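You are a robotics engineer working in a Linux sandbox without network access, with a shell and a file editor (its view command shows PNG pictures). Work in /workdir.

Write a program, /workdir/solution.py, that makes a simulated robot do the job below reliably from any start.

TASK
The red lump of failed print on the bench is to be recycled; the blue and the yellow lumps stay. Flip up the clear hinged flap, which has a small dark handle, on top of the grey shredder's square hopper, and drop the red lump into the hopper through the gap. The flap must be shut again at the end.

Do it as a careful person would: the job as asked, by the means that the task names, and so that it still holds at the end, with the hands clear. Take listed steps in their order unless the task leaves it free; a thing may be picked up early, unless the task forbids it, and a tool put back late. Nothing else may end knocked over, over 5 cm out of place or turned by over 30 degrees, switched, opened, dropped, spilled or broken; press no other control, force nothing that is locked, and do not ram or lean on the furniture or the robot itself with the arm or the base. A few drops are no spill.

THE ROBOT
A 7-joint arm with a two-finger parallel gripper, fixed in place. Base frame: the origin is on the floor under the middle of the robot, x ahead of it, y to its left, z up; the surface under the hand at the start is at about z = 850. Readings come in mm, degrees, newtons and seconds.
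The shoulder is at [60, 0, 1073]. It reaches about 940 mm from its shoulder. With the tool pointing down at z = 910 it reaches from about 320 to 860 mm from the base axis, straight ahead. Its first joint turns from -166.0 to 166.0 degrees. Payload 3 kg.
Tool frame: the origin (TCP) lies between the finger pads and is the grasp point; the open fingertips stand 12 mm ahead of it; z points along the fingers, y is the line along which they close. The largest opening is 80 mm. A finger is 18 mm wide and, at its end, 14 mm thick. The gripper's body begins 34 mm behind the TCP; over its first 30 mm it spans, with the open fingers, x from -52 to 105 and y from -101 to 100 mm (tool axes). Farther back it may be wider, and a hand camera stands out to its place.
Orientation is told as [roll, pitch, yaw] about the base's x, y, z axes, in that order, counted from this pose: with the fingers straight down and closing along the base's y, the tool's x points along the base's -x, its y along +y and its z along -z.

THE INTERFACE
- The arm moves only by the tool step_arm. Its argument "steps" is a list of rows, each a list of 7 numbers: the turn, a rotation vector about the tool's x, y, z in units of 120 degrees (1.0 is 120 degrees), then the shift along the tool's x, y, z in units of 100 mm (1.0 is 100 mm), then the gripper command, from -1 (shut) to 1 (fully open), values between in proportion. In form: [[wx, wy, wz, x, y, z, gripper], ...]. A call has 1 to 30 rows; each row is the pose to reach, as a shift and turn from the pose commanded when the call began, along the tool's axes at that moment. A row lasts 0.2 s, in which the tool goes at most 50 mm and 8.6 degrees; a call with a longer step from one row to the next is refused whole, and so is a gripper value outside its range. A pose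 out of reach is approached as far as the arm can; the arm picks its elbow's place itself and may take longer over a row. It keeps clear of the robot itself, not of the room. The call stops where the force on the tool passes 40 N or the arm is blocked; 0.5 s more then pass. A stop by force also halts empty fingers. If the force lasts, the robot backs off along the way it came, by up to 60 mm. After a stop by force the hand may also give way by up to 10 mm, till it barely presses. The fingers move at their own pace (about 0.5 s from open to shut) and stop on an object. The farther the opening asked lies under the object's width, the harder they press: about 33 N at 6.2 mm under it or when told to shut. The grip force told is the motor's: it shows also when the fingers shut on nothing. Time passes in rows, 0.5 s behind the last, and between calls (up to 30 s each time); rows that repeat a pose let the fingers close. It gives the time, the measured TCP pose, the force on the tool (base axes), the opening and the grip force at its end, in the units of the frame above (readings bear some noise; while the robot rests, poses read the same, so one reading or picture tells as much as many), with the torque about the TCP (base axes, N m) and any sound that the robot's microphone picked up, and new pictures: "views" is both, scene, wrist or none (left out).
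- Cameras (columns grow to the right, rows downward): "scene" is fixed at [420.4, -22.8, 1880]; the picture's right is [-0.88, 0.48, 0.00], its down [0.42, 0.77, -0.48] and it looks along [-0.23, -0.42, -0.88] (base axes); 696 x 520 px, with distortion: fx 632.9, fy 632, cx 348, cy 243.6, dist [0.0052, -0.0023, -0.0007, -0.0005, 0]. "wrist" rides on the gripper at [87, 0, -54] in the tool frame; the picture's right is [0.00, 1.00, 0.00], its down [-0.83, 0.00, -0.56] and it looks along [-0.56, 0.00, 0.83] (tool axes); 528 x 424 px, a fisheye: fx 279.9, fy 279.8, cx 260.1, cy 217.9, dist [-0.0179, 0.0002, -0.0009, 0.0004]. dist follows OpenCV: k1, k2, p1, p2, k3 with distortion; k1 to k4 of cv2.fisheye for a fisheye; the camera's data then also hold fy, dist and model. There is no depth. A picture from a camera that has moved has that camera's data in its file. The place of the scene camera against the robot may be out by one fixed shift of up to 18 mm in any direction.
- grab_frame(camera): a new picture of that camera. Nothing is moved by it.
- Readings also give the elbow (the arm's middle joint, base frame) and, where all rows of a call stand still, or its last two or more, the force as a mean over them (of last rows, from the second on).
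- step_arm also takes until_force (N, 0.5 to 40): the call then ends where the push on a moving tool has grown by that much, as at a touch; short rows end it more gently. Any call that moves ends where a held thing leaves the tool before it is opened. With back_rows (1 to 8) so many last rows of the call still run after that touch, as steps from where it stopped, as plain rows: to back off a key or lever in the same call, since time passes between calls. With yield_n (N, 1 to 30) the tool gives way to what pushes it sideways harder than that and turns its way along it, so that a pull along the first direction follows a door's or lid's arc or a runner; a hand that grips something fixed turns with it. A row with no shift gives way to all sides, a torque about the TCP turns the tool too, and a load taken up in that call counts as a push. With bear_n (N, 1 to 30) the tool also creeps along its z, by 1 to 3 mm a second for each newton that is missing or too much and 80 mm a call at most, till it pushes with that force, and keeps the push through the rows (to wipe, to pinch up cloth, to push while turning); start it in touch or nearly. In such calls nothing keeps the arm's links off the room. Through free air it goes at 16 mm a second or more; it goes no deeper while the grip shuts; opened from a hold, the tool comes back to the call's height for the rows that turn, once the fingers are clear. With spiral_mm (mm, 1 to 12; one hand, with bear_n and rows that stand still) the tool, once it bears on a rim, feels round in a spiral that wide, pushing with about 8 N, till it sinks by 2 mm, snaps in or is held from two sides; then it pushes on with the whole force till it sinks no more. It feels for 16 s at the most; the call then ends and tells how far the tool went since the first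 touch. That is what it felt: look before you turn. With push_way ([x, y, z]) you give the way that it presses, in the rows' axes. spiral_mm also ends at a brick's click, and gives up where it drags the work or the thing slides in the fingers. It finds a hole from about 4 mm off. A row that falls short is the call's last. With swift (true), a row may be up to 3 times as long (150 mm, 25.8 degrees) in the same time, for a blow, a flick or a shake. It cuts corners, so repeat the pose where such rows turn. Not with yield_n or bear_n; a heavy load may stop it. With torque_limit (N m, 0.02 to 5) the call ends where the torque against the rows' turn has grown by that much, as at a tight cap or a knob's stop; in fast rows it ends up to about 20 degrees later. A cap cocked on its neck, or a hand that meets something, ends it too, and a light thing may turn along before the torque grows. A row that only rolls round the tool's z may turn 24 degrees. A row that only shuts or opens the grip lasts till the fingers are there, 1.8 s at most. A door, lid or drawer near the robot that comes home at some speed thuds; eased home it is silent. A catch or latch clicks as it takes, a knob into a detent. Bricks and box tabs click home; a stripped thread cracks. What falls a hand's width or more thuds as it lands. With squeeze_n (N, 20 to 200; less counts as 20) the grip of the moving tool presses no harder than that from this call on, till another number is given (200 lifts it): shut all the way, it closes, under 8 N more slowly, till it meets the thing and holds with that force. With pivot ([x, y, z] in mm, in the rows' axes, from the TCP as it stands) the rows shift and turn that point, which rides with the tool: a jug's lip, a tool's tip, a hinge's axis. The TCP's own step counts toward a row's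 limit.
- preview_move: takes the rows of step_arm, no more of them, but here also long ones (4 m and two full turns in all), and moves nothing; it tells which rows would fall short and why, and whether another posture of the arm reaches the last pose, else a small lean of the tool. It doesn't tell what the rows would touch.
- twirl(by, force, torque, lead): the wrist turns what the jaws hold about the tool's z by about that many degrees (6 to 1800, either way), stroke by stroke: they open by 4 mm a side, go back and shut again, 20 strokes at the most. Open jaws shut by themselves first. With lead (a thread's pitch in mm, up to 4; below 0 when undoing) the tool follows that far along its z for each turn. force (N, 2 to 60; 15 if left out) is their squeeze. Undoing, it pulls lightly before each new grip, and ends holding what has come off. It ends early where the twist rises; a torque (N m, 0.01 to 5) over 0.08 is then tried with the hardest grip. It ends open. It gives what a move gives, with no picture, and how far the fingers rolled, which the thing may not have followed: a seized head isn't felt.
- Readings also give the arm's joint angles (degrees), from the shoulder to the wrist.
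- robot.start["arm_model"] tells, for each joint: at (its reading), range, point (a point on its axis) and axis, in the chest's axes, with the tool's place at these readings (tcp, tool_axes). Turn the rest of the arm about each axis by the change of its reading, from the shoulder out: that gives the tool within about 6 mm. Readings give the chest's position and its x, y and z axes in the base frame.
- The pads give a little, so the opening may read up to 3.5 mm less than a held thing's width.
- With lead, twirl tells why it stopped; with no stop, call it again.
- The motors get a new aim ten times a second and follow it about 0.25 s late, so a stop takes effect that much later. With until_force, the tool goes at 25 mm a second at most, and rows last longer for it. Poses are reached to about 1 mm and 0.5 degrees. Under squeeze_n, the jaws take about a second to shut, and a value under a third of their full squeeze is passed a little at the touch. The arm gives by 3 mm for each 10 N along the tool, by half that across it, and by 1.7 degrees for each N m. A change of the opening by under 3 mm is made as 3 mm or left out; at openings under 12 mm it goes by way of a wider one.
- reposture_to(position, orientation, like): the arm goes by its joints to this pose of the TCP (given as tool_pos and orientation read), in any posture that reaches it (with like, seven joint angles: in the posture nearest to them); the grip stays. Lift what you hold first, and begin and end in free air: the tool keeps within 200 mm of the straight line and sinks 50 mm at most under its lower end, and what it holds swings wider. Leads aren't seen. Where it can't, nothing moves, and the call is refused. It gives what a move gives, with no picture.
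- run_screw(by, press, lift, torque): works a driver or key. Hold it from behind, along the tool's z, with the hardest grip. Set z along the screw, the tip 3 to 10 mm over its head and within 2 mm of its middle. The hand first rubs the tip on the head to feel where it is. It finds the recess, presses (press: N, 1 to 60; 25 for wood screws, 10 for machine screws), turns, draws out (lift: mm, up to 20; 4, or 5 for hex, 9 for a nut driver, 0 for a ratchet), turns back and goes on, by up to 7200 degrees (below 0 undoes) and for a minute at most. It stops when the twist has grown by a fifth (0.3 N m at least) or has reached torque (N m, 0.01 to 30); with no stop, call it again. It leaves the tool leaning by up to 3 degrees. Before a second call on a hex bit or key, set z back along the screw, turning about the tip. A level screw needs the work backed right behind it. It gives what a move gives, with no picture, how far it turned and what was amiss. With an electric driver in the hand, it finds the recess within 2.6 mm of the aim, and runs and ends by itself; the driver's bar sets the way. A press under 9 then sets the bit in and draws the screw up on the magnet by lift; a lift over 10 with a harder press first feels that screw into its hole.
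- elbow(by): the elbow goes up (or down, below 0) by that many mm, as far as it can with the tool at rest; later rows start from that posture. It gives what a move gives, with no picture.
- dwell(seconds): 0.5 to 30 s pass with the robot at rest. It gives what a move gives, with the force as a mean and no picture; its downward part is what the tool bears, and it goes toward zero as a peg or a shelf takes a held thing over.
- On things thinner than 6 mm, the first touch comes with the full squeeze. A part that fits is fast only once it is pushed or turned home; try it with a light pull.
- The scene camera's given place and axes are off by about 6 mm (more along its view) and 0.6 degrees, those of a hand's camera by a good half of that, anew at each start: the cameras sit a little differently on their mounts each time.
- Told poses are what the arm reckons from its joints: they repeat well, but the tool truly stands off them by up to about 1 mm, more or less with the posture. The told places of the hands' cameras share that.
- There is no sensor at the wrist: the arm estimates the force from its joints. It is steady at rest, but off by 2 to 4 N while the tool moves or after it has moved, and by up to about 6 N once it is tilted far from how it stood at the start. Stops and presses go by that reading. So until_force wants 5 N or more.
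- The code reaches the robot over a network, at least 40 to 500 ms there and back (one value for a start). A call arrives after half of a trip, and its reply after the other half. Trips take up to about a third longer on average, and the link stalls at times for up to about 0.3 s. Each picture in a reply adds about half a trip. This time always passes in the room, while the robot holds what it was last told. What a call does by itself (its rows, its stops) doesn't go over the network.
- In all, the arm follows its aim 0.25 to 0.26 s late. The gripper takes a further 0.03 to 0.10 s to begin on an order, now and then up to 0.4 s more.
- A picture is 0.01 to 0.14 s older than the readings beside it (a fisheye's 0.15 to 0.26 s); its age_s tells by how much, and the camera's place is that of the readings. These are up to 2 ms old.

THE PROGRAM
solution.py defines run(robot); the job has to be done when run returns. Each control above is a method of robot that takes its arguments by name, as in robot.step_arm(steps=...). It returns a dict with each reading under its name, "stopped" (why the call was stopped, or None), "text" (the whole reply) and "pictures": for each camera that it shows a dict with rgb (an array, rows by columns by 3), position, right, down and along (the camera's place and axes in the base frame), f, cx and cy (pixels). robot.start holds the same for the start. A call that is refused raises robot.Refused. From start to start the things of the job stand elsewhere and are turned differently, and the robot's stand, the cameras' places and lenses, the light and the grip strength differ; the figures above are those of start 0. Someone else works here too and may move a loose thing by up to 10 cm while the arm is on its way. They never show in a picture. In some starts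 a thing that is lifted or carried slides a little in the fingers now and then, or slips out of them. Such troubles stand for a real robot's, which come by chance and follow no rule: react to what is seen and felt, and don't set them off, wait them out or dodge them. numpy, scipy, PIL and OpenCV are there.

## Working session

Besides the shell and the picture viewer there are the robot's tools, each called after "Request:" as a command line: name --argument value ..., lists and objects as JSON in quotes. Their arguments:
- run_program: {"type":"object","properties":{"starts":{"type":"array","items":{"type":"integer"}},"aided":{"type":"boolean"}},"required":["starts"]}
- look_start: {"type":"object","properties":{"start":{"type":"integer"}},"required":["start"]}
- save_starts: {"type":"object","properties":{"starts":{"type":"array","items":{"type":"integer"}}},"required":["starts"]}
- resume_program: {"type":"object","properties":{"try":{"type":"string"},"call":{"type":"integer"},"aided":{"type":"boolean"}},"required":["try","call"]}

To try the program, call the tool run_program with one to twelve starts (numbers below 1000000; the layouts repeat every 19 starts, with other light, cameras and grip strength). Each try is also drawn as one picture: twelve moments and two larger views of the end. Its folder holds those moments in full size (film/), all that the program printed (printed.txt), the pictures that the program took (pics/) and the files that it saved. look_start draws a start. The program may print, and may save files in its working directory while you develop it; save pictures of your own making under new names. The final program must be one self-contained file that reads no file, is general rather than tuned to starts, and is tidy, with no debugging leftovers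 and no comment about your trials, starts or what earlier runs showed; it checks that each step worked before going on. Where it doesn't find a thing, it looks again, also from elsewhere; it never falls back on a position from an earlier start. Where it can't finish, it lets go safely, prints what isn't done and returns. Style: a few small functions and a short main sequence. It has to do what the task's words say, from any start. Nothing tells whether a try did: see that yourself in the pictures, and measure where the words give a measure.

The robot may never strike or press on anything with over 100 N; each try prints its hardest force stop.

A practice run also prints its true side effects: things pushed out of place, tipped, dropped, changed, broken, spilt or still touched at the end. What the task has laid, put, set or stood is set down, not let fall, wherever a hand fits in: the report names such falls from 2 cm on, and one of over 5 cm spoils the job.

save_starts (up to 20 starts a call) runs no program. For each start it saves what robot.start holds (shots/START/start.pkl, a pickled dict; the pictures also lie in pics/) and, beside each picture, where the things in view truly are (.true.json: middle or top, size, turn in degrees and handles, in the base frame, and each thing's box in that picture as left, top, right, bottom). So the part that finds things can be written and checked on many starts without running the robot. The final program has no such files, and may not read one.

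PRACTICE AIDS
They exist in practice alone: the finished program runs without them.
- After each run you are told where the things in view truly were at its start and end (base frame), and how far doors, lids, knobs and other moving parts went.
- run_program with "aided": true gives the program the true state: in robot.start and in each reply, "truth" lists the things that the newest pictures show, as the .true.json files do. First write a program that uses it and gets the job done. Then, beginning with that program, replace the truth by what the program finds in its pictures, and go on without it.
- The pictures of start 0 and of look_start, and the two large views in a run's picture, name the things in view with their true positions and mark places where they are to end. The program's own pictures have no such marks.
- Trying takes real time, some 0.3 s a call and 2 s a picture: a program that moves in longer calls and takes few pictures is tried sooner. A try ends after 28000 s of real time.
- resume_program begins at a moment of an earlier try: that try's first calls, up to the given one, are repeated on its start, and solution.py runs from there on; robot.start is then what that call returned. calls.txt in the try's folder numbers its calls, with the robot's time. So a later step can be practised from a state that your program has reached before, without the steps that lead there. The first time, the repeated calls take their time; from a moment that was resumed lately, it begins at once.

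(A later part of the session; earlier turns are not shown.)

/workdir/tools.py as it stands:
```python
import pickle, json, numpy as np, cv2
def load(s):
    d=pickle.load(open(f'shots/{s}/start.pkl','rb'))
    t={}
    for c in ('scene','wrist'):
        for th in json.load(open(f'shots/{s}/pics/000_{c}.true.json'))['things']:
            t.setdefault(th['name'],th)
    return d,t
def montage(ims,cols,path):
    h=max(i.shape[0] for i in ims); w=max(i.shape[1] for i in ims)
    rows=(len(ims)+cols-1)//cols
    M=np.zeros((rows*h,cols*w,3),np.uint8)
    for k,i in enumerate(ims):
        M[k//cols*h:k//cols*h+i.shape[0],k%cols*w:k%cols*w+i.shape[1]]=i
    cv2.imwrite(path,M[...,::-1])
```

View /workdir/pics/zoom.png

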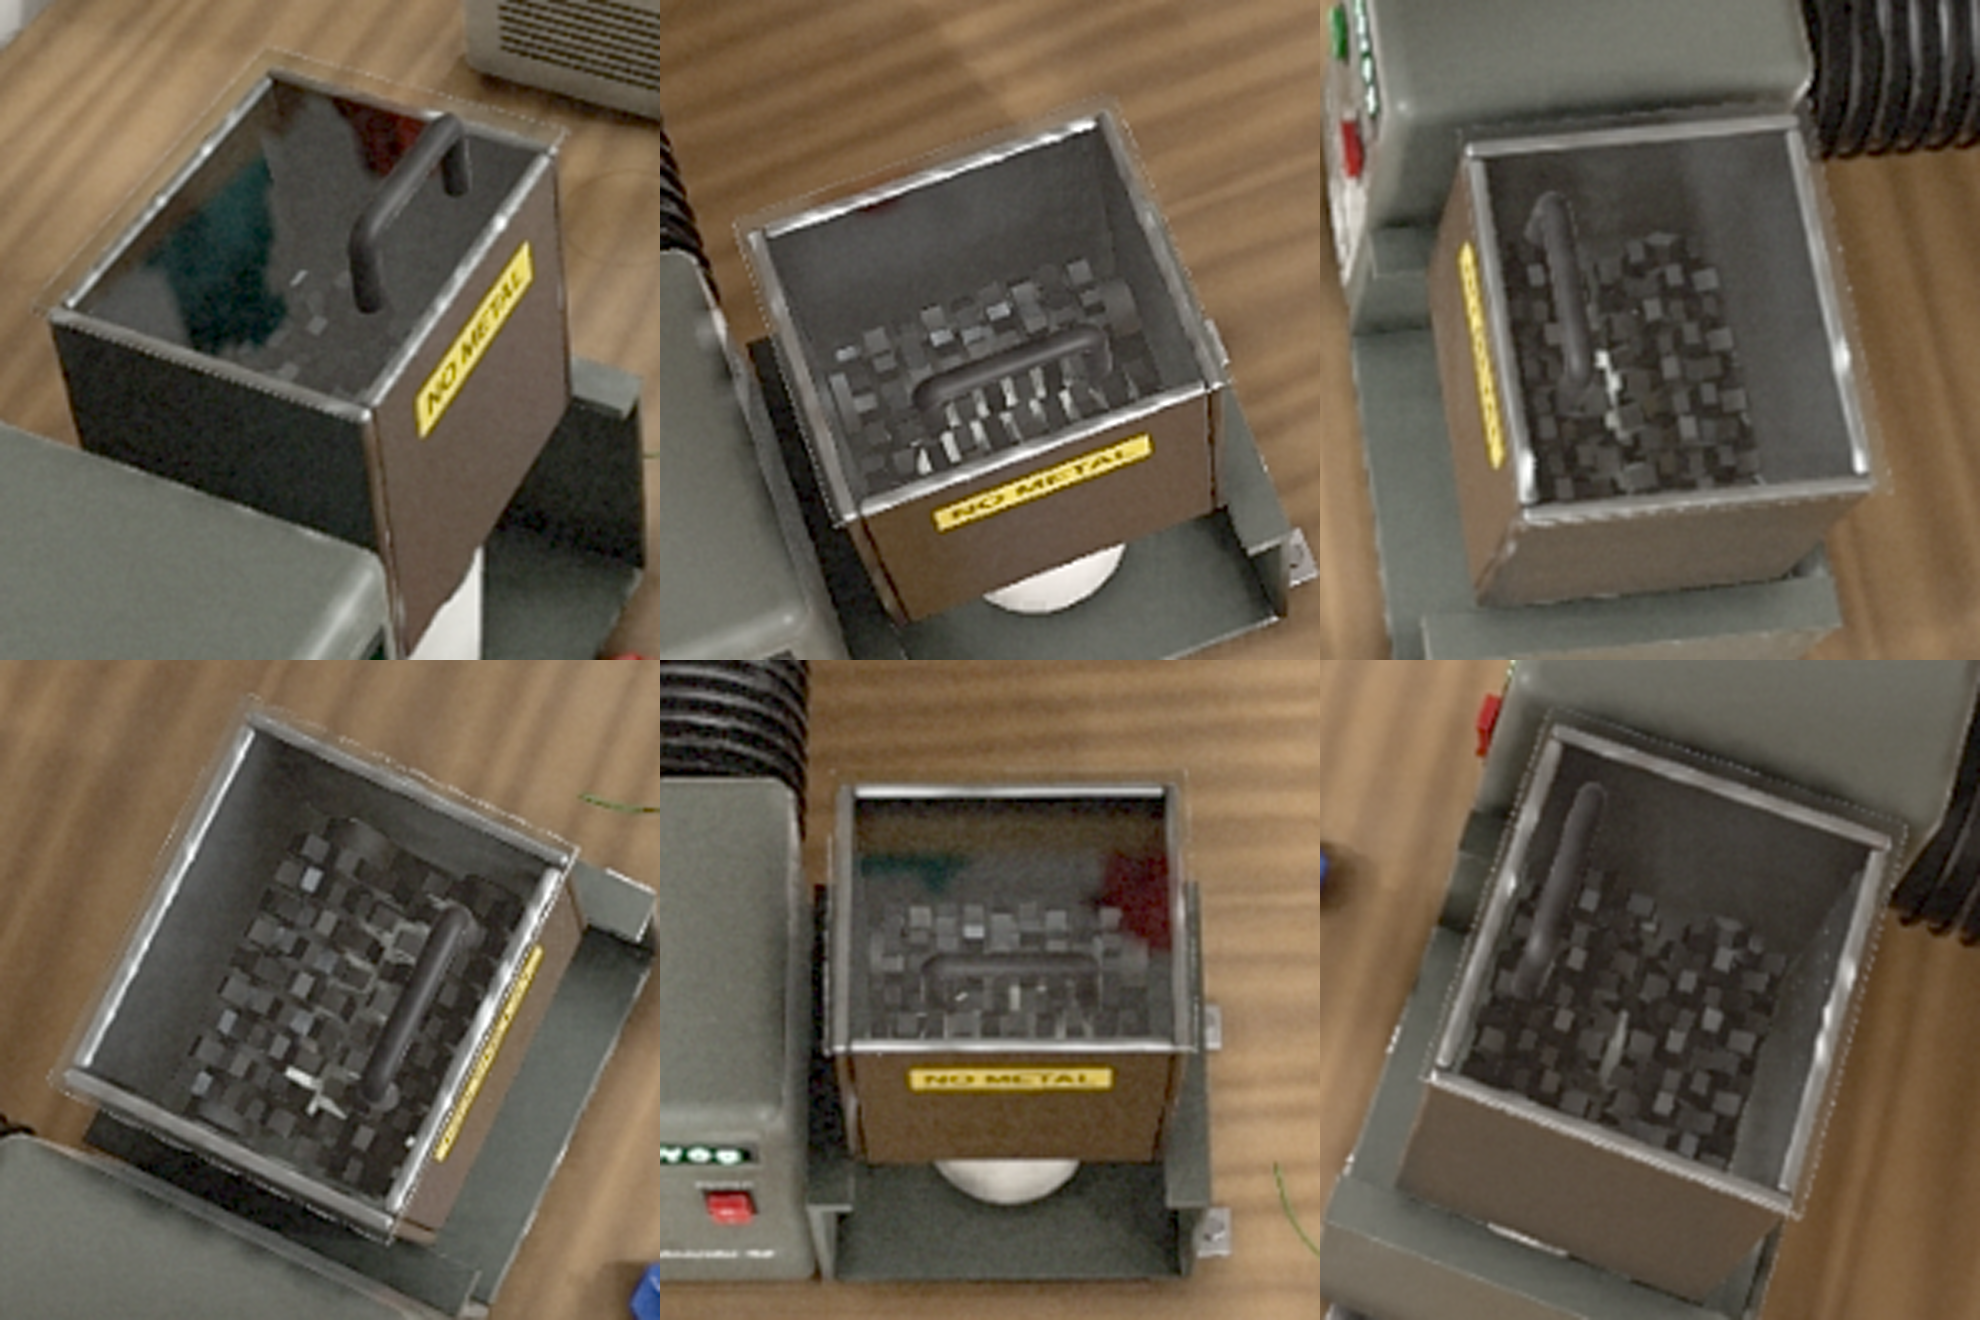

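View /workdir/pics/wrist0.png

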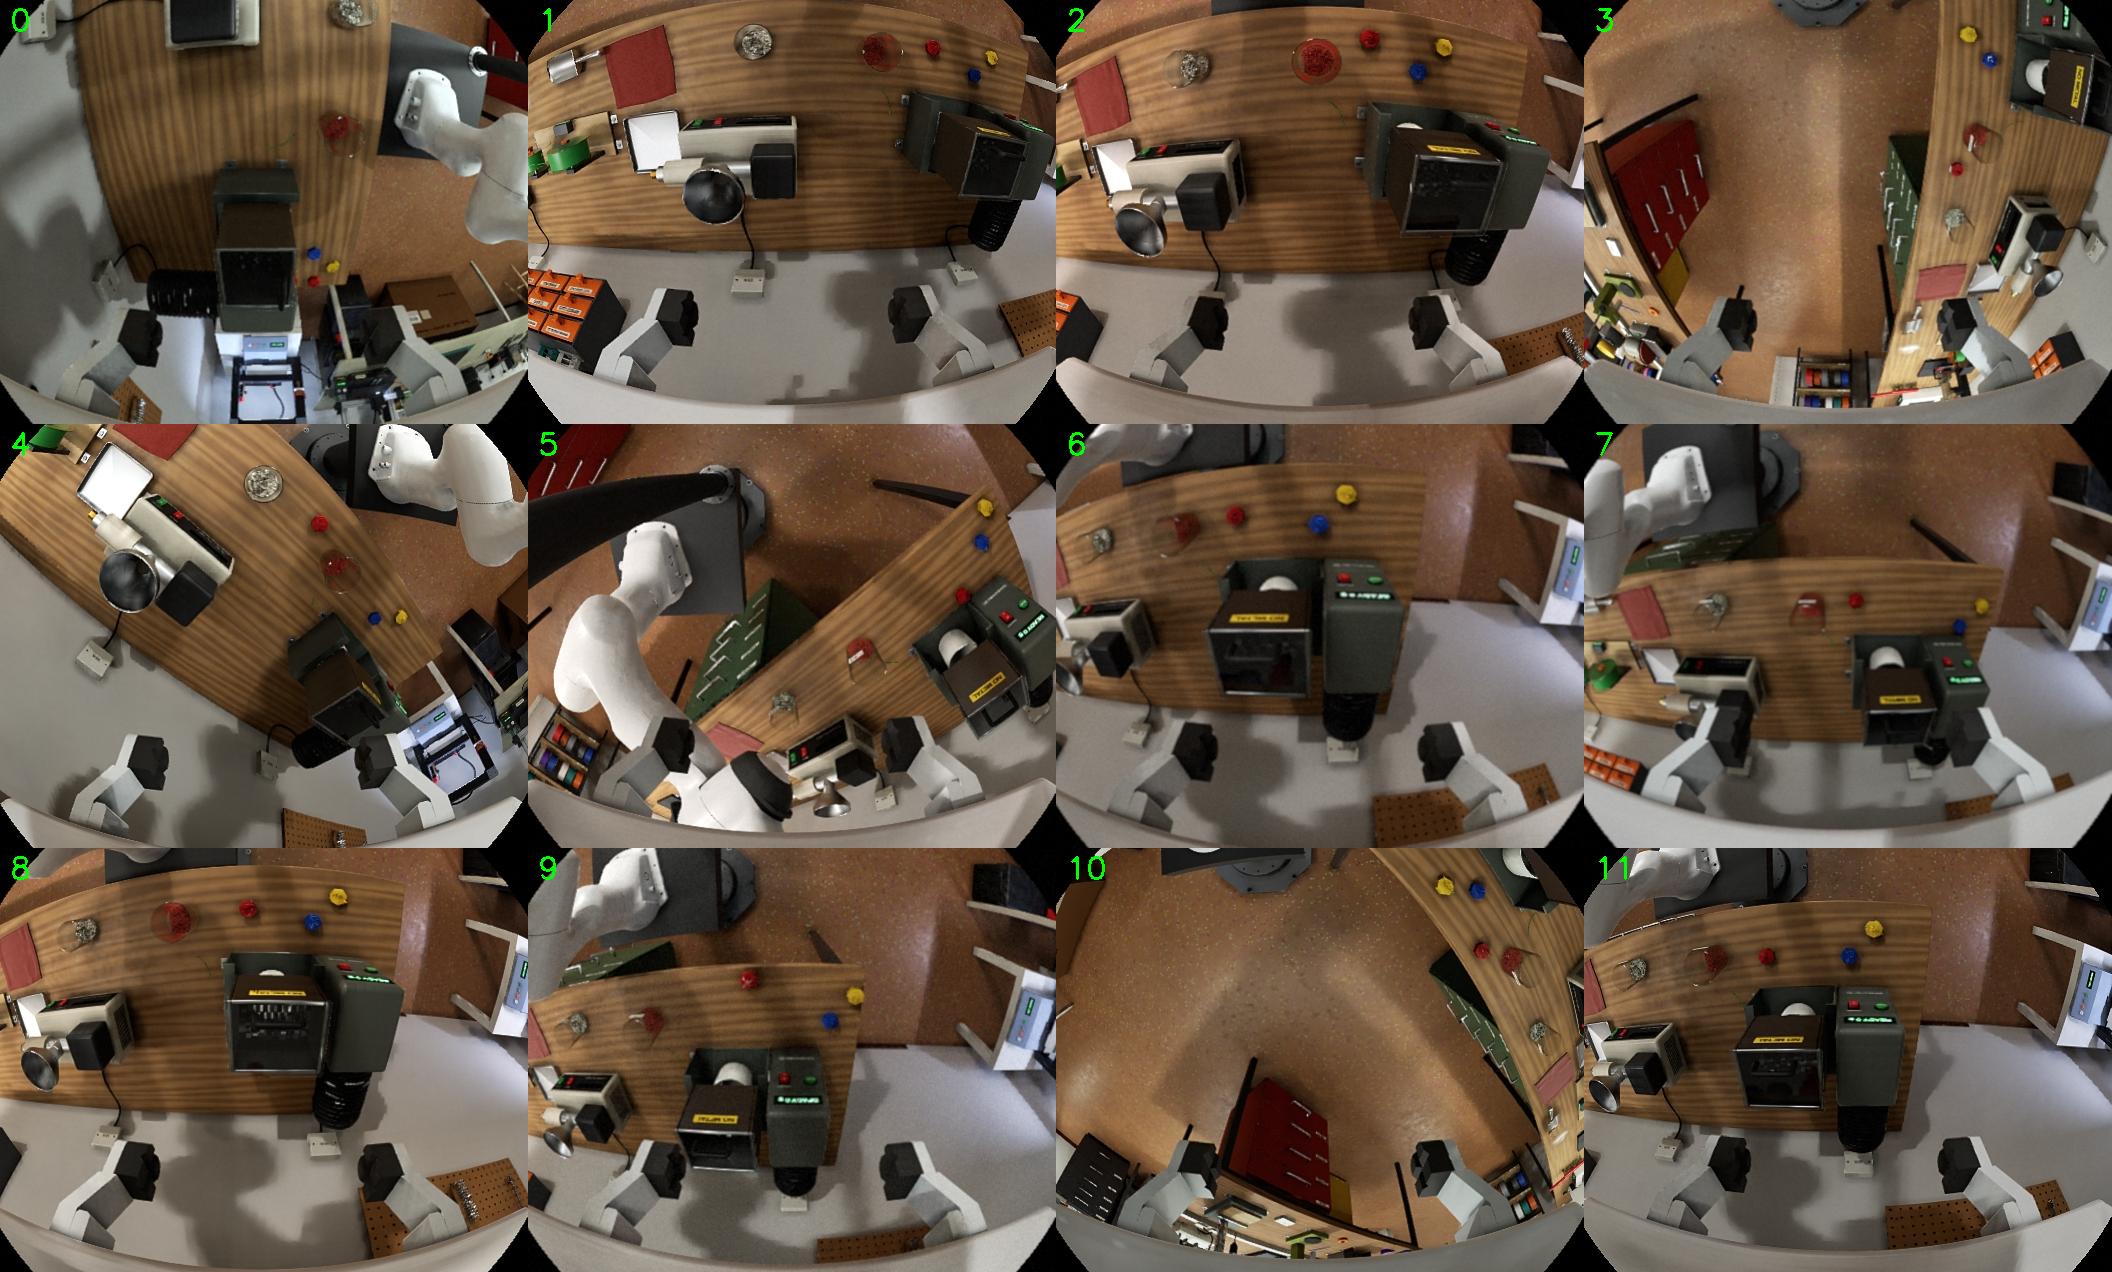

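```bash
cd /workdir; cat >> tools.py <<'E'
def shred(s):
    d,t=load(s)
    if 'shredder hopper' in t:
        h=t['shredder hopper']; return np.array([h['top'][0],h['top'][1],h['yaw']])
    if 'shredder lid' in t:
        l=t['shredder lid']; p=np.array(l['pivot'][:2]); q=np.array(l['handles'][0][:2]); b=(p-q)/np.linalg.norm(p-q)
        return np.r_[p-66*b, np.degrees(np.arctan2(-b[0],b[1]))]
def Rz(a):
    a=np.radians(a); return np.array([[np.cos(a),-np.sin(a),0],[np.sin(a),np.cos(a),0],[0,0,1]])
E
python3 -c "
from tools import *
np.set_printoptions(suppress=True,precision=0)
for s in range(19):
    d,t=load(s); S=shred(s)
    if S is None: print(s,t.keys()); continue
    f=lambda p:(Rz(S[2]).T@(np.array(p)-[S[0],S[1],0]))
    print(s,S,'lump',f(t['failed print']['centre']),'shoulder',f([60,0,1073]),round(np.hypot(S[0]-60,S[1])),'tool',f(d['tool_pos']),'cam',f(d['pictures']['scene']['position']),d['joint angles'])
"
cat > solution.py <<'E'
import numpy as np, pickle
from scipy.spatial.transform import Rotation as Rot
R0=np.diag([-1.,1,-1])
def rot(o): return Rot.from_euler('xyz',o,degrees=True).as_matrix()@R0
def rpy(R): return Rot.from_matrix(R@R0).as_euler('xyz',degrees=True)
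def Rz(a): return Rot.from_euler('z',a,degrees=True).as_matrix()
def Rx(a): return Rot.from_euler('x',a,degrees=True).as_matrix()
def Ry(a): return Rot.from_euler('y',a,degrees=True).as_matrix()
class Arm:
    def __init__(s,robot):
        s.robot=robot; s.r=robot.start; s.g=80; s.sync(); s.log=[]
    def sync(s): s.p=np.array(s.r['tool_pos'],float); s.R=rot(s.r['orientation'])
    def path(s,poses,gap=None,step=40,turn=7,hold=0,**kw):
        if gap is not None: s.g=gap
        pts=[]; p,R=s.p,s.R
        for q,Q in poses:
            w=Rot.from_matrix(R.T@Q).as_rotvec()
            n=max(1,int(np.ceil(max(np.linalg.norm(q-p)/step,np.degrees(np.linalg.norm(w))/turn))))
            pts+=[(p+(q-p)*k/n,R@Rot.from_rotvec(w*k/n).as_matrix()) for k in range(1,n+1)]
            p,R=q,Q
        pts+=[pts[-1]]*hold
        for i in range(0,len(pts),30):
            ch=pts[i:i+30]
            rows=[[*(Rot.from_matrix(s.R.T@Q).as_rotvec(degrees=True)/120),*(s.R.T@(q-s.p)/100),s.g/40-1] for q,Q in ch]
            k=dict(kw)
            if i+30<len(pts): k.pop('views',None)
            s.r=s.robot.step_arm(steps=[[float(v) for v in r] for r in rows],**k)
            s.p,s.R=ch[-1]
            r=s.r; s.log.append(r)
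            lid=[t['now'] for t in r.get('truth',[]) if t['name']=='shredder lid']
            print(r['t'],r['tool_pos'],r['orientation'],'err',np.round(np.array(r['tool_pos'])-s.p,1),'F',r['ft_force'],'T',r['torque'],'gap',r['finger_gap'],r['grasp_force'],r['stopped'],lid,r['joint angles'])
            if s.r['stopped']: print(r['text']); s.sync(); return False
        return True
    def go(s,p,R,**kw): return s.path([(np.array(p,float),R)],**kw)
def run(robot):
    a=Arm(robot)
    print(robot.start['truth'])
    h=[t for t in robot.start['truth'] if t['name']=='shredder hopper'][0]
    S=Rz(h['yaw']); o=np.array([*h['top'][:2],0.])
    W=lambda x,y,z:o+S@np.array([x,y,z],float)
    front=S@Rz(90)@R0   # camera in front
    side=S@R0
    a.go(W(0,-120,1300),front,views='both')
    a.go(W(0,-130,1200),front,views='wrist')
    a.go(W(0,-40,1230),front,views='wrist')
    a.go(W(0,-40,1230),side,views='both')
    a.go(W(0,-40,1170),side,gap=40,views='both')
    a.go(W(0,-40,1131),side,step=10,views='both')
    a.go(W(0,-40,1131),side,gap=0,hold=3,views='both')
    def hp(th):
        return W(*(np.array([0,66,1100])+Rx(-th)@np.array([0,-106,31])))
    for t0,t1 in((0,5),(5,15),(15,30),(30,45)):
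        a.path([(hp(t),S@Rx(-t*0.3)@R0) for t in np.arange(t0+2.5,t1+.1,2.5)],hold=2,views='both')
    a.go(a.p,a.R,gap=25,hold=5,views='both')
    print(a.r['text'])
    a.go(a.p-60*a.R[:,2],a.R,views='both')
    print(robot.dwell(seconds=5)['text'])
    a.go(a.p,a.R,views='both')
    pickle.dump(a.log,open('log.pkl','wb'))
E
```

```text
0 [ 250. -450.  180.] lump [-261. -163.  863.] shoulder [ 190. -450. 1073.] 488 tool [ 247.   -4. 1358.] cam [-170. -427. 1880.] [-94.8, -13.8, -2.0, 91.0, -0.5, 102.7, -96.8]
1 [500. 300. -90.] lump [  43. -192.  863.] shoulder [ 300. -440. 1073.] 533 tool [ 368.  -64. 1406.] cam [ 133.  -62. 1927.] [-1.7, -20.9, -5.9, 89.6, -2.2, 111.1, -8.1]
2 [450. 300. -90.] lump [  92. -207.  863.] shoulder [ 300. -390. 1073.] 492 tool [ 190.  -83. 1342.] cam [ -36. -377. 1879.] [8.8, -35.6, 6.3, 111.6, 3.8, 103.9, 14.9]
3 [350. 600.   0.] lump [ 282. -196.  863.] shoulder [-290. -600. 1073.] 666 tool [ 106. -480. 1412.] cam [ 372. -242. 1888.] [9.0, -14.7, 5.9, 82.7, 1.6, 111.9, 15.4]
4 [ 530. -177. -135.] lump [ 283. -195.  863.] shoulder [ 207. -457. 1073.] 502 tool [ 379. -110. 1405.] cam [   7. -156. 1931.] [-65.1, -20.0, -4.3, 89.0, -1.6, 110.9, -69.7]
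5 [177. 742. -45.] lump [ -83. -104.  863.] shoulder [ 442. -607. 1073.] 751 tool [ 110. -479. 1309.] cam [  57. -402. 1901.] [43.7, 76.6, 145.4, 108.0, -49.9, 133.7, -184.7]
6 [450. 300. -90.] lump [  79. -174.  863.] shoulder [ 300. -390. 1073.] 492 tool [ -80. -159. 1343.] cam [ 343.  -55. 1845.] [55.3, -15.9, 2.7, 95.5, 0.8, 100.3, 58.0]
7 [500. 550. -90.] lump [  84. -173.  863.] shoulder [ 550. -440. 1073.] 704 tool [ 112. -372. 1391.] cam [ 298.  -80. 1884.] [74.3, -11.9, 5.5, 83.5, 1.3, 108.2, 80.1]
8 [450. 300. -90.] lump [  50. -175.  863.] shoulder [ 300. -390. 1073.] 492 tool [  25. -110. 1394.] cam [ 185.  -93. 1890.] [36.8, -20.1, 5.3, 90.9, 1.9, 109.3, 42.3]
9 [500. 250. -90.] lump [ -51. -243.  863.] shoulder [ 250. -440. 1073.] 506 tool [-126. -319. 1352.] cam [ 258. -204. 1873.] [64.9, -23.6, 5.1, 101.0, 2.1, 102.5, 70.1]
10 [106. 672.  45.] lump [ 116. -222.  863.] shoulder [-508. -443. 1073.] 674 tool [-124. -490. 1342.] cam [ -97.   53. 1879.] [32.6, -25.6, 3.7, 104.4, 1.6, 101.3, 36.3]
11 [450. 300. -90.] lump [  63. -154.  863.] shoulder [ 300. -390. 1073.] 492 tool [-105. -184. 1390.] cam [ 272. -203. 1860.] [61.3, -9.7, 1.4, 81.4, 0.3, 108.3, 62.8]
12 [601. 460. -45.] lump [-255.  -86.  863.] shoulder [ -57. -708. 1073.] 710 tool [ -77. -331. 1331.] cam [-405. -163. 1842.] [39.8, -28.0, 5.5, 107.9, 2.6, 100.0, 45.1]
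13 [450. 300. -90.] lump [  41. -253.  863.] shoulder [ 300. -390. 1073.] 492 tool [-127. -264. 1367.] cam [  78. -416. 2242.] [68.5, -13.8, 4.0, 89.5, 1.0, 104.2, 72.7]
14 [450. 250. -90.] lump [-145. -151.  863.] shoulder [ 250. -390. 1073.] 463 tool [-168. -248. 1311.] cam [ -64. -165. 1884.] [65.8, -18.3, 4.3, 102.7, 1.3, 95.6, 70.0]
15 [ 530. -106. -135.] lump [  20. -102.  863.] shoulder [ 257. -407. 1073.] 482 tool [  78.  -22. 1313.] cam [-467. -355. 1617.] [-15.7, -21.0, -3.3, 104.9, -1.2, 96.1, -18.9]
16 dict_keys(['failed print'])
17 [318. 530.  45.] lump [ 172. -237.  863.] shoulder [-557. -192. 1073.] 589 tool [-249. -435. 1335.] cam [-206. -228. 2286.] [1.3, -25.2, 3.8, 105.1, 1.6, 100.0, 5.0]
18 [350. 500.   0.] lump [ 270. -187.  863.] shoulder [-290. -500. 1073.] 578 tool [  98. -252. 1377.] cam [ 133. -278. 1921.] [28.7, -10.0, 3.3, 84.0, 0.6, 106.0, 32.1]
```

Request:
run_program --starts '[14]' --aided true

```text
start 14: the program ran to its end; ended at 33 s after 15 calls; force stops 0; side effects: shred lid was changed; picture: runs/003_start14/film.png
truly, at the start (base frame, mm): failed print middle [299.0, 395.0, 863.0], turned -22.0 degrees; shredder hopper top [450.0, 250.0, 1015.0], turned -90.0 degrees; shredder lid middle [446.0, 250.0, 1101.0], turned to -0.0 degrees (shut 0.0, open 100.0); plastic shredder run button middle [367.0, 422.0, 980.0], slid to -0.0 (shut 0.0, open 3.0); plastic shredder power switch middle [365.0, 372.0, 975.0], turned to 7.0 degrees (shut -7.0, open 7.0); front shredder rotor middle [424.0, 250.0, 995.0], turned to 0.0 degrees (shut 0.0, open 360.0)
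truly, at the end (base frame, mm): failed print middle [299.0, 395.0, 863.0], turned -22.0 degrees; shredder hopper top [450.0, 250.0, 1015.0], turned -90.0 degrees; shredder lid middle [466.0, 250.0, 1150.0], turned to 44.1 degrees (shut 0.0, open 100.0); rear shredder rotor middle [476.0, 250.0, 995.0], turned to 0.0 degrees (shut 0.0, open 360.0); front shredder rotor middle [424.0, 250.0, 995.0], turned to 0.0 degrees (shut 0.0, open 360.0); plastic shredder power switch middle [365.0, 372.0, 975.0], turned to 7.0 degrees (shut -7.0, open 7.0); plastic shredder run button middle [367.0, 422.0, 980.0], slid to -0.0 (shut 0.0, open 3.0); flake cup middle [450.0, 250.0, 891.0], turned -90.0 degrees; failed print middle [300.0, 299.0, 863.0], turned 50.0 degrees
truly, parts that move: shredder lid turns from 0 (shut) to 100 (open) degrees: -0 at the start, -0 to 44.1 on the way, 44.1 at the end; plastic shredder run button slides from 0 (shut) to 3 (open) mm: -0 at the start, -0 to -0 on the way, -0 at the end; plastic shredder power switch turns from -7 (shut) to 7 (open) degrees: 7 at the start, 7 to 7 on the way, 7 at the end; front shredder rotor turns from 0 (shut) to 360 (open) degrees: 0 at the start, 0 to 0 on the way, 0 at the end; rear shredder rotor turns from 0 (shut) to 360 (open) degrees: 0 at the start, 0 to 0 on the way, 0 at the end
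 None [-0.0] [13.4, -25.0, 18.6, 128.2, 8.3, 75.6, 118.3]
11.1 [410.3, 250.5, 1131.3] [0.0, 0.3, -90.0] err [0.3 0.5 0.3] F [-0.4, -0.4, -0.3] T [0.07, -0.02, 0.19] gap 40.0 0.1 None [-0.0] [13.4, -24.3, 19.4, 133.3, 8.6, 69.9, 118.2]
13.0 [410.0, 250.3, 1130.8] [-0.1, 0.3, -90.0] err [ 0.   0.3 -0.2] F [-1.5, -0.8, -0.1] T [0.15, 0.01, 0.15] gap 9.5 44.4 None [-0.0] [13.4, -24.3, 19.4, 133.4, 8.6, 69.8, 118.2]
14.7 [412.5, 250.3, 1138.1] [-2.1, 0.2, -90.1] err [-0.6  0.3 -2. ] F [-2.6, 2.3, -3.7] T [0.12, 0.14, -0.06] gap 9.5 43.5 None [4.0] [13.2, -23.0, 18.9, 130.8, 8.9, 72.9, 117.9]
16.8 [420.8, 250.2, 1156.3] [-4.8, 0.0, -90.3] err [-0.8  0.2 -1.1] F [-2.9, 2.6, -2.2] T [-0.12, 0.15, -0.04] gap 9.5 43.7 None [14.1] [12.6, -20.3, 18.3, 125.5, 8.8, 78.2, 117.7]
19.3 [438.8, 250.2, 1180.0] [-9.3, 0.1, -90.2] err [-0.9  0.2  0.2] F [-3.2, 1.5, -0.1] T [0.07, 0.33, -0.18] gap 9.5 44.0 None [29.2] [11.7, -15.0, 17.3, 116.7, 8.9, 85.9, 117.1]
21.8 [461.5, 250.5, 1198.0] [-13.9, -0.1, -90.2] err [-1.5  0.5  1.1] F [-6.0, -0.9, 2.9] T [-0.08, 0.2, 0.0] gap 9.5 43.8 None [44.0] [10.9, -8.2, 16.7, 107.0, 8.6, 93.4, 117.0]
24.5 [461.6, 250.5, 1198.0] [-14.0, -0.1, -90.2] err [-1.4  0.5  1.1] F [-0.2, -0.9, -0.3] T [0.06, -0.01, 0.1] gap 25.5 0.0 None [44.1] [10.9, -8.2, 16.7, 107.0, 8.6, 93.5, 117.0]
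t: 24.5
tool_pos: [461.6, 250.5, 1198.0]
orientation: [-14.0, -0.1, -90.2]
ft_force: [-0.2, -0.9, -0.3]
mean force: [-0.26, -0.85, -0.33]
torque: [0.06, -0.01, 0.1]
finger_gap: 25.5
grasp_force: 0.0
joint angles: [10.9, -8.2, 16.7, 107.0, 8.6, 93.5, 117.0]
elbow: [88.0, 30.0, 1397.2]
joints allow a turn about the tool's z of: [0.0, -320.0]
chest position: [-0.1, -0.1, 1073.0]
chest axes: [[1.0, 0.0, 0.0], [0.0, 1.0, 0.0], [0.0, 0.0, 1.0]]
25.8 [477.2, 249.8, 1255.0] [-13.5, 0.1, -90.2] err [ 0.2 -0.2 -0.2] F [-0.2, -0.1, 0.1] T [0.14, -0.03, 0.11] gap 25.5 0.0 None [44.1] [10.5, -4.7, 16.5, 94.9, 7.6, 101.6, 117.7]
t: 31.7
tool_pos: [477.0, 249.8, 1255.5]
orientation: [-13.5, 0.1, -90.2]
ft_force: [-0.1, -0.3, 0.3]
mean force: [-0.04, -0.3, 0.35]
torque: [0.2, -0.06, 0.12]
finger_gap: 25.5
grasp_force: 0.1
joint angles: [10.5, -4.7, 16.5, 94.8, 7.6, 101.7, 117.7]
elbow: [107.8, 32.9, 1394.0]
chest position: [-0.1, -0.1, 1073.0]
chest axes: [[1.0, 0.0, 0.0], [0.0, 1.0, 0.0], [0.0, 0.0, 1.0]]
32.6 [477.0, 249.7, 1255.5] [-13.5, 0.1, -90.2] err [ 0.  -0.3  0.3] F [-0.1, -0.5, 0.4] T [0.21, -0.06, 0.1] gap 25.5 0.0 None [44.1] [10.5, -4.7, 16.5, 94.8, 7.6, 101.7, 117.7]
```

View /workdir/runs/003_start14/film.png

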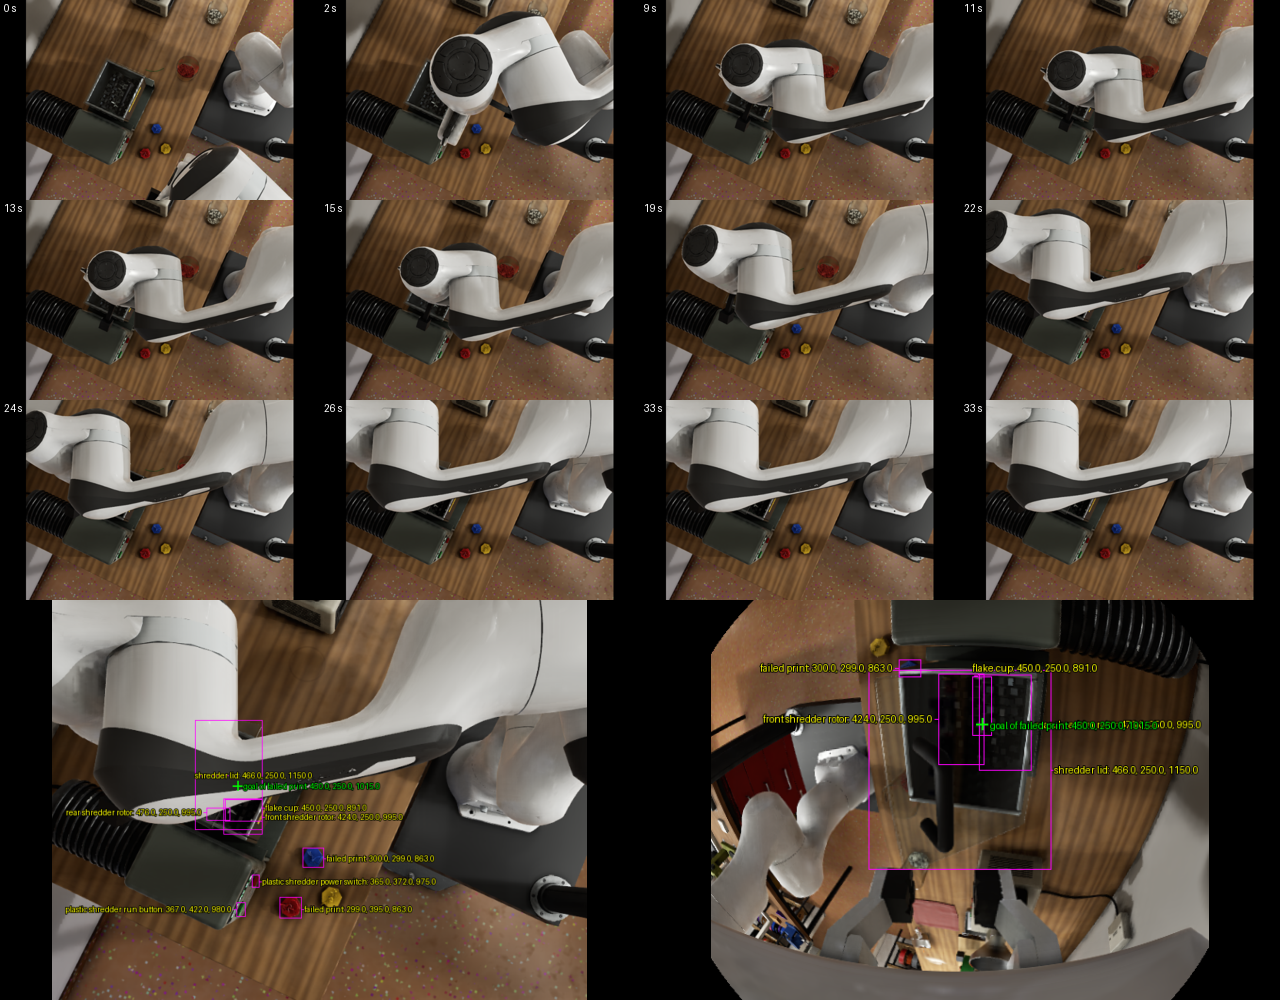

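```bash
cd /workdir; ls -R runs/003_start14; cat runs/003_start14/calls.txt | cut -c1-200; head -c 3000 runs/003_start14/printed.txt
```

```text
runs/003_start14:
calls.txt
film
film.png
log.pkl
pics
printed.txt
solution.py

runs/003_start14/film:
00_0s.png
01_2s.png
02_9s.png
03_11s.png
04_13s.png
05_15s.png
06_19s.png
07_22s.png
08_24s.png
09_26s.png
10_33s.png
11_33s.png

runs/003_start14/pics:
000_scene.json
000_scene.png
000_wrist.json
000_wrist.png
001_scene.json
001_scene.png
001_wrist.json
001_wrist.png
002_wrist.json
002_wrist.png
003_wrist.json
003_wrist.png
004_scene.json
004_scene.png
004_wrist.json
004_wrist.png
005_scene.json
005_scene.png
005_wrist.json
005_wrist.png
006_scene.json
006_scene.png
006_wrist.json
006_wrist.png
007_scene.json
007_scene.png
007_wrist.json
007_wrist.png
008_scene.json
008_scene.png
008_wrist.json
008_wrist.png
009_scene.json
009_scene.png
009_wrist.json
009_wrist.png
010_scene.json
010_scene.png
010_wrist.json
010_wrist.png
011_scene.json
011_scene.png
011_wrist.json
011_wrist.png
012_scene.json
012_scene.png
012_wrist.json
012_wrist.png
013_scene.json
013_scene.png
013_wrist.json
013_wrist.png
016_scene.json
016_scene.png
016_wrist.json
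016_wrist.png
1 1.8 s step_arm
2 3.3 s step_arm
3 4.7 s step_arm
4 8.2 s step_arm
5 9.4 s step_arm
6 11.1 s step_arm
7 13.0 s step_arm
8 14.7 s step_arm
9 16.8 s step_arm
10 19.3 s step_arm
11 21.8 s step_arm
12 24.5 s step_arm
13 25.8 s step_arm
14 31.7 s dwell
15 32.6 s step_arm
[{'name': 'failed print', 'centre': [299.0, 395.0, 863.0], 'size': [36.0, 31.0, 27.0], 'yaw': -22.0, 'tilt': 0, 'foot_top_z': [850.0, 877.0]}, {'name': 'shredder hopper', 'top': [450.0, 250.0, 1015.0], 'size': [120.0, 100.0], 'yaw': -90.0}, {'name': 'shredder lid', 'centre': [446.0, 250.0, 1101.0], 'handles': [[410.0, 250.0, 1131.0]], 'moves': 'turns', 'axis': [0.0, 1.0, 0.0], 'pivot': [516.0, 250.0, 1100.0], 'now': -0.0, 'shut_open': [0.0, 100.0]}, {'name': 'plastic shredder run button', 'centre': [367.0, 422.0, 980.0], 'handles': [[364.0, 422.0, 980.0]], 'moves': 'slides', 'axis': [1.0, 0.0, 0.0], 'now': -0.0, 'shut_open': [0.0, 3.0]}, {'name': 'plastic shredder power switch', 'centre': [365.0, 372.0, 975.0], 'handles': [[364.0, 372.0, 965.0]], 'moves': 'turns', 'axis': [0.0, -1.0, 0.0], 'pivot': [366.0, 372.0, 975.0], 'now': 7.0, 'shut_open': [-7.0, 7.0]}, {'name': 'front shredder rotor', 'centre': [424.0, 250.0, 995.0], 'moves': 'turns', 'axis': [0.0, 1.0, 0.0], 'pivot': [424.0, 250.0, 995.0], 'now': 0.0, 'shut_open': [0.0, 360.0]}]
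1.8 [330.1, 249.2, 1299.4] [0.1, 0.1, 0.0] err [ 0.1 -0.8 -0.6] F [-0.2, -0.4, -0.5] T [-0.03, -0.03, 0.08] gap 80.1 0.0 None [-0.0] [58.7, -32.2, -10.8, 115.5, -5.6, 96.2, 48.9]
3.3 [319.9, 249.8, 1200.3] [0.0, 0.0, 0.0] err [-0.1 -0.2  0.3] F [-0.1, 0.3, -0.3] T [-0.07, 0.01, -0.01] gap 80.1 0.1 None [-0.0] [58.5, -36.8, -10.9, 133.6, -6.6, 82.7, 50.6]
4.7 [410.9, 250.0, 1229.9] [0.0, 0.1, 0.0] err [ 0.9  0.  -0.1] F [0.0, -0.3, -1.0] T [0.14, 0.02, 0.1] gap 80.1 0.1 None [-0.0] [56.3, -24.2, -16.7, 119.0, -6.7, 84.4, 41.6]
8.2 [410.5, 249.8, 1229.3] [-0.1, 0.3, -90.1] err [ 0.5 -0.2 -0.7] F [-0.3, 0.1, -1.5] T [-0.01, 0.0, 0.13] gap 80.1 0.2 None [-0.0] [13.1, -24.6, 17.7, 119.3, 7.6, 84.2, 118.7]
9.4 [410.1, 250.6, 1170.1] [0.0, 0.3, -90.0] err [0.1 0.6 0.1] F [0.3, 1.1, 0.7] T [-0.11, 0.04, 0.1] gap 40.0 0.0 None [-0.0] [13.4, -25.0, 18.6, 128.2, 8.3, 75.6, 118.3]
11.1 [410.3, 250.5, 1131.3] [0.0, 0.3, -90.0] err [0.3 0.5 0.3] F [-0.4, -0.4, -0.3] T [0.07, -0.02, 0.19] gap 40.0 0.1 None [-0.0] [13.4, -24.3, 19.4, 133.3, 8.6, 69.9, 118.2]
13.0 [410.0, 250.3, 1130.8] [-0.1, 0.3, -90.0] err [ 0.   0.3 -0.2] F [-1.5, -0.8, -0.1] T [0.15, 0.01, 0.15] gap 9.5 44.4 None [-0.0] [13.4, -24.3, 19.4, 133.4, 8.6, 69.8, 118.2]
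14.7 [412.5, 250.3, 1138.1] [-2.1, 0.2, -90.1] err [-0.6  0.3 -2. ] F [-2.6, 2.3, -3.7] T [0.12, 0.14, -0.06] gap 9.5 43.5 None [4.0] [13.2, -23.0, 18.9, 130.8, 8.9, 72.9, 117.9]
16.8 [420.8, 250.2, 1156.3] [-4.8, 0.0, -90.3] err [-0.8  0.2 -1.1] F [-2.9, 2.6, -2.2] T [-0.12, 0.15, -0.04] gap 9.5 43.7 None [14.1] [12.6, -20.3, 18.3, 125.5, 8.8, 78.2, 117.7]
19.3 [438.8, 250.2, 1180.0] [-9.3, 0.1, -90.2] err [-0.9  0.2  0.2] F [-3.2, 1.5, -0.1] T [0.07, 0.33, -0.18] gap 9.5 44.0 None [29.2] [11.7, -15.0, 17.3, 116.7, 8.9, 85.9, 117.1]
21.8 [461.5, 250.5, 1198.0] [-13.9, -0.1, -90.2] err [-1.5  0.5  1.1] F [-6.0, -0.9, 2.9] T [-0.08, 0.2, 0.0] gap 9.5 43.8 None [44.0] [10.9, -8.2, 16.7, 107.0, 8.6, 93
```

```bash
cd /workdir; python3 -c "
from tools import *
L=[]
for k in (1,2,3,4,5,7,10,12,16):
    i=cv2.imread(f'runs/003_start14/pics/{k:03d}_wrist.png')[...,::-1]
    i=(255*(i/255.)**0.7).astype(np.uint8)
    L.append(cv2.resize(i,None,fx=1.3,fy=1.3,interpolation=cv2.INTER_CUBIC))
montage(L,3,'pics/zoom.png')
"
```

```text
(no output)
```

View /workdir/pics/zoom.png

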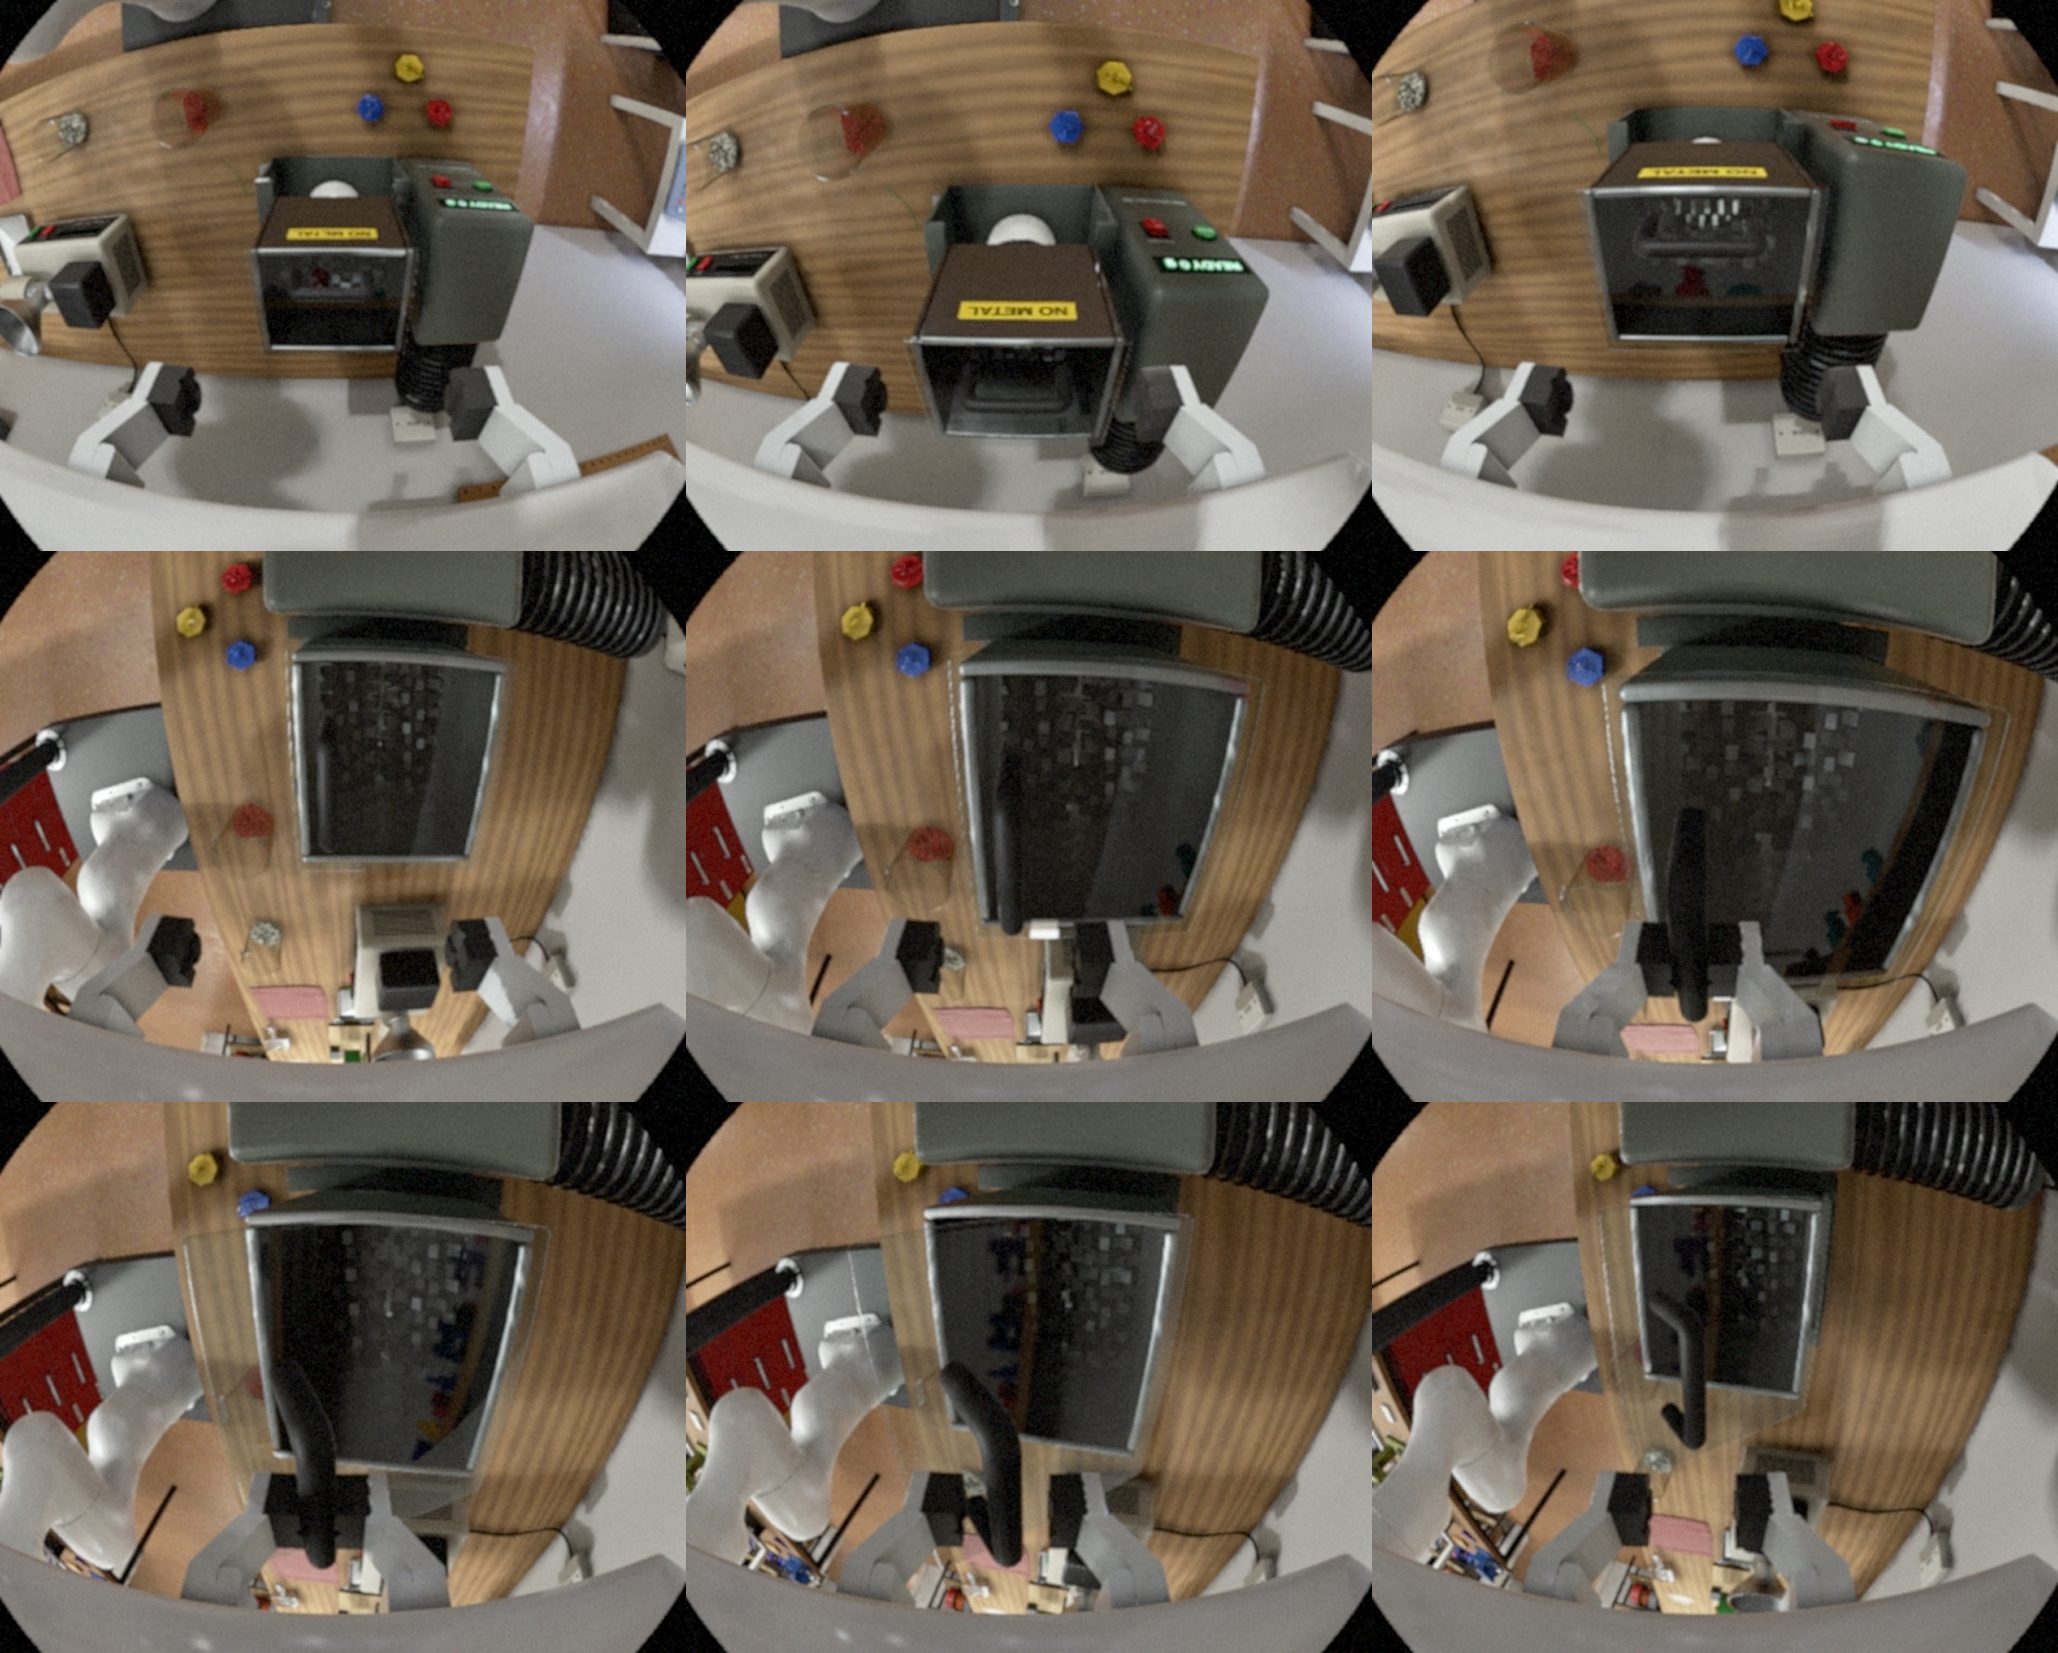

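```bash
cd /workdir; python3 - <<'E'
s=open('solution.py').read()
open('base_exp.py','w').write(s[:s.index('def run(robot)')])
E
cat base_exp.py > solution.py; cat >> solution.py <<'E'
def run(robot):
    a=Arm(robot)
    c=robot.start['pictures']['scene']
    d=c['along']-0.12*c['down']; d/=np.linalg.norm(d)
    P=c['position']+470*d
    print(P,d)
    z=np.array([0,0,-1.]); z-=d*(z@d); z/=np.linalg.norm(z)
    y=np.cross(z,d)
    B=np.c_[d,y,z]
    T=P+70*z
    a.go([430,100,1330],a.R)
    for ang in (0,-45,-90,-135,-180,90,45):
        R=B@Rz(ang)
        try:
            a.r=robot.reposture_to(position=[float(v) for v in T],orientation=[float(v) for v in rpy(R)],like=[20,0,0,90,0,90,-45])
            print(ang,a.r['text'])
            a.sync()
            a.go(T,R,gap=40,hold=2,views='both')
        except robot.Refused as e: print(ang,e)
    pickle.dump(a.log,open('log.pkl','wb'))
E
python3 -c "
from tools import *
d,t=load(15);c=d['pictures']['scene'];print(c['position'],c['along'],c['down'])
dd=c['along']-0.12*c['down'];print(c['position']+470*dd)"
```

```text
[ 609.3  475.2 1616.8] [-0.3042 -0.7444 -0.5944] [ 0.2249  0.5502 -0.8042]
[ 453.64164   94.30072 1382.78888]
```

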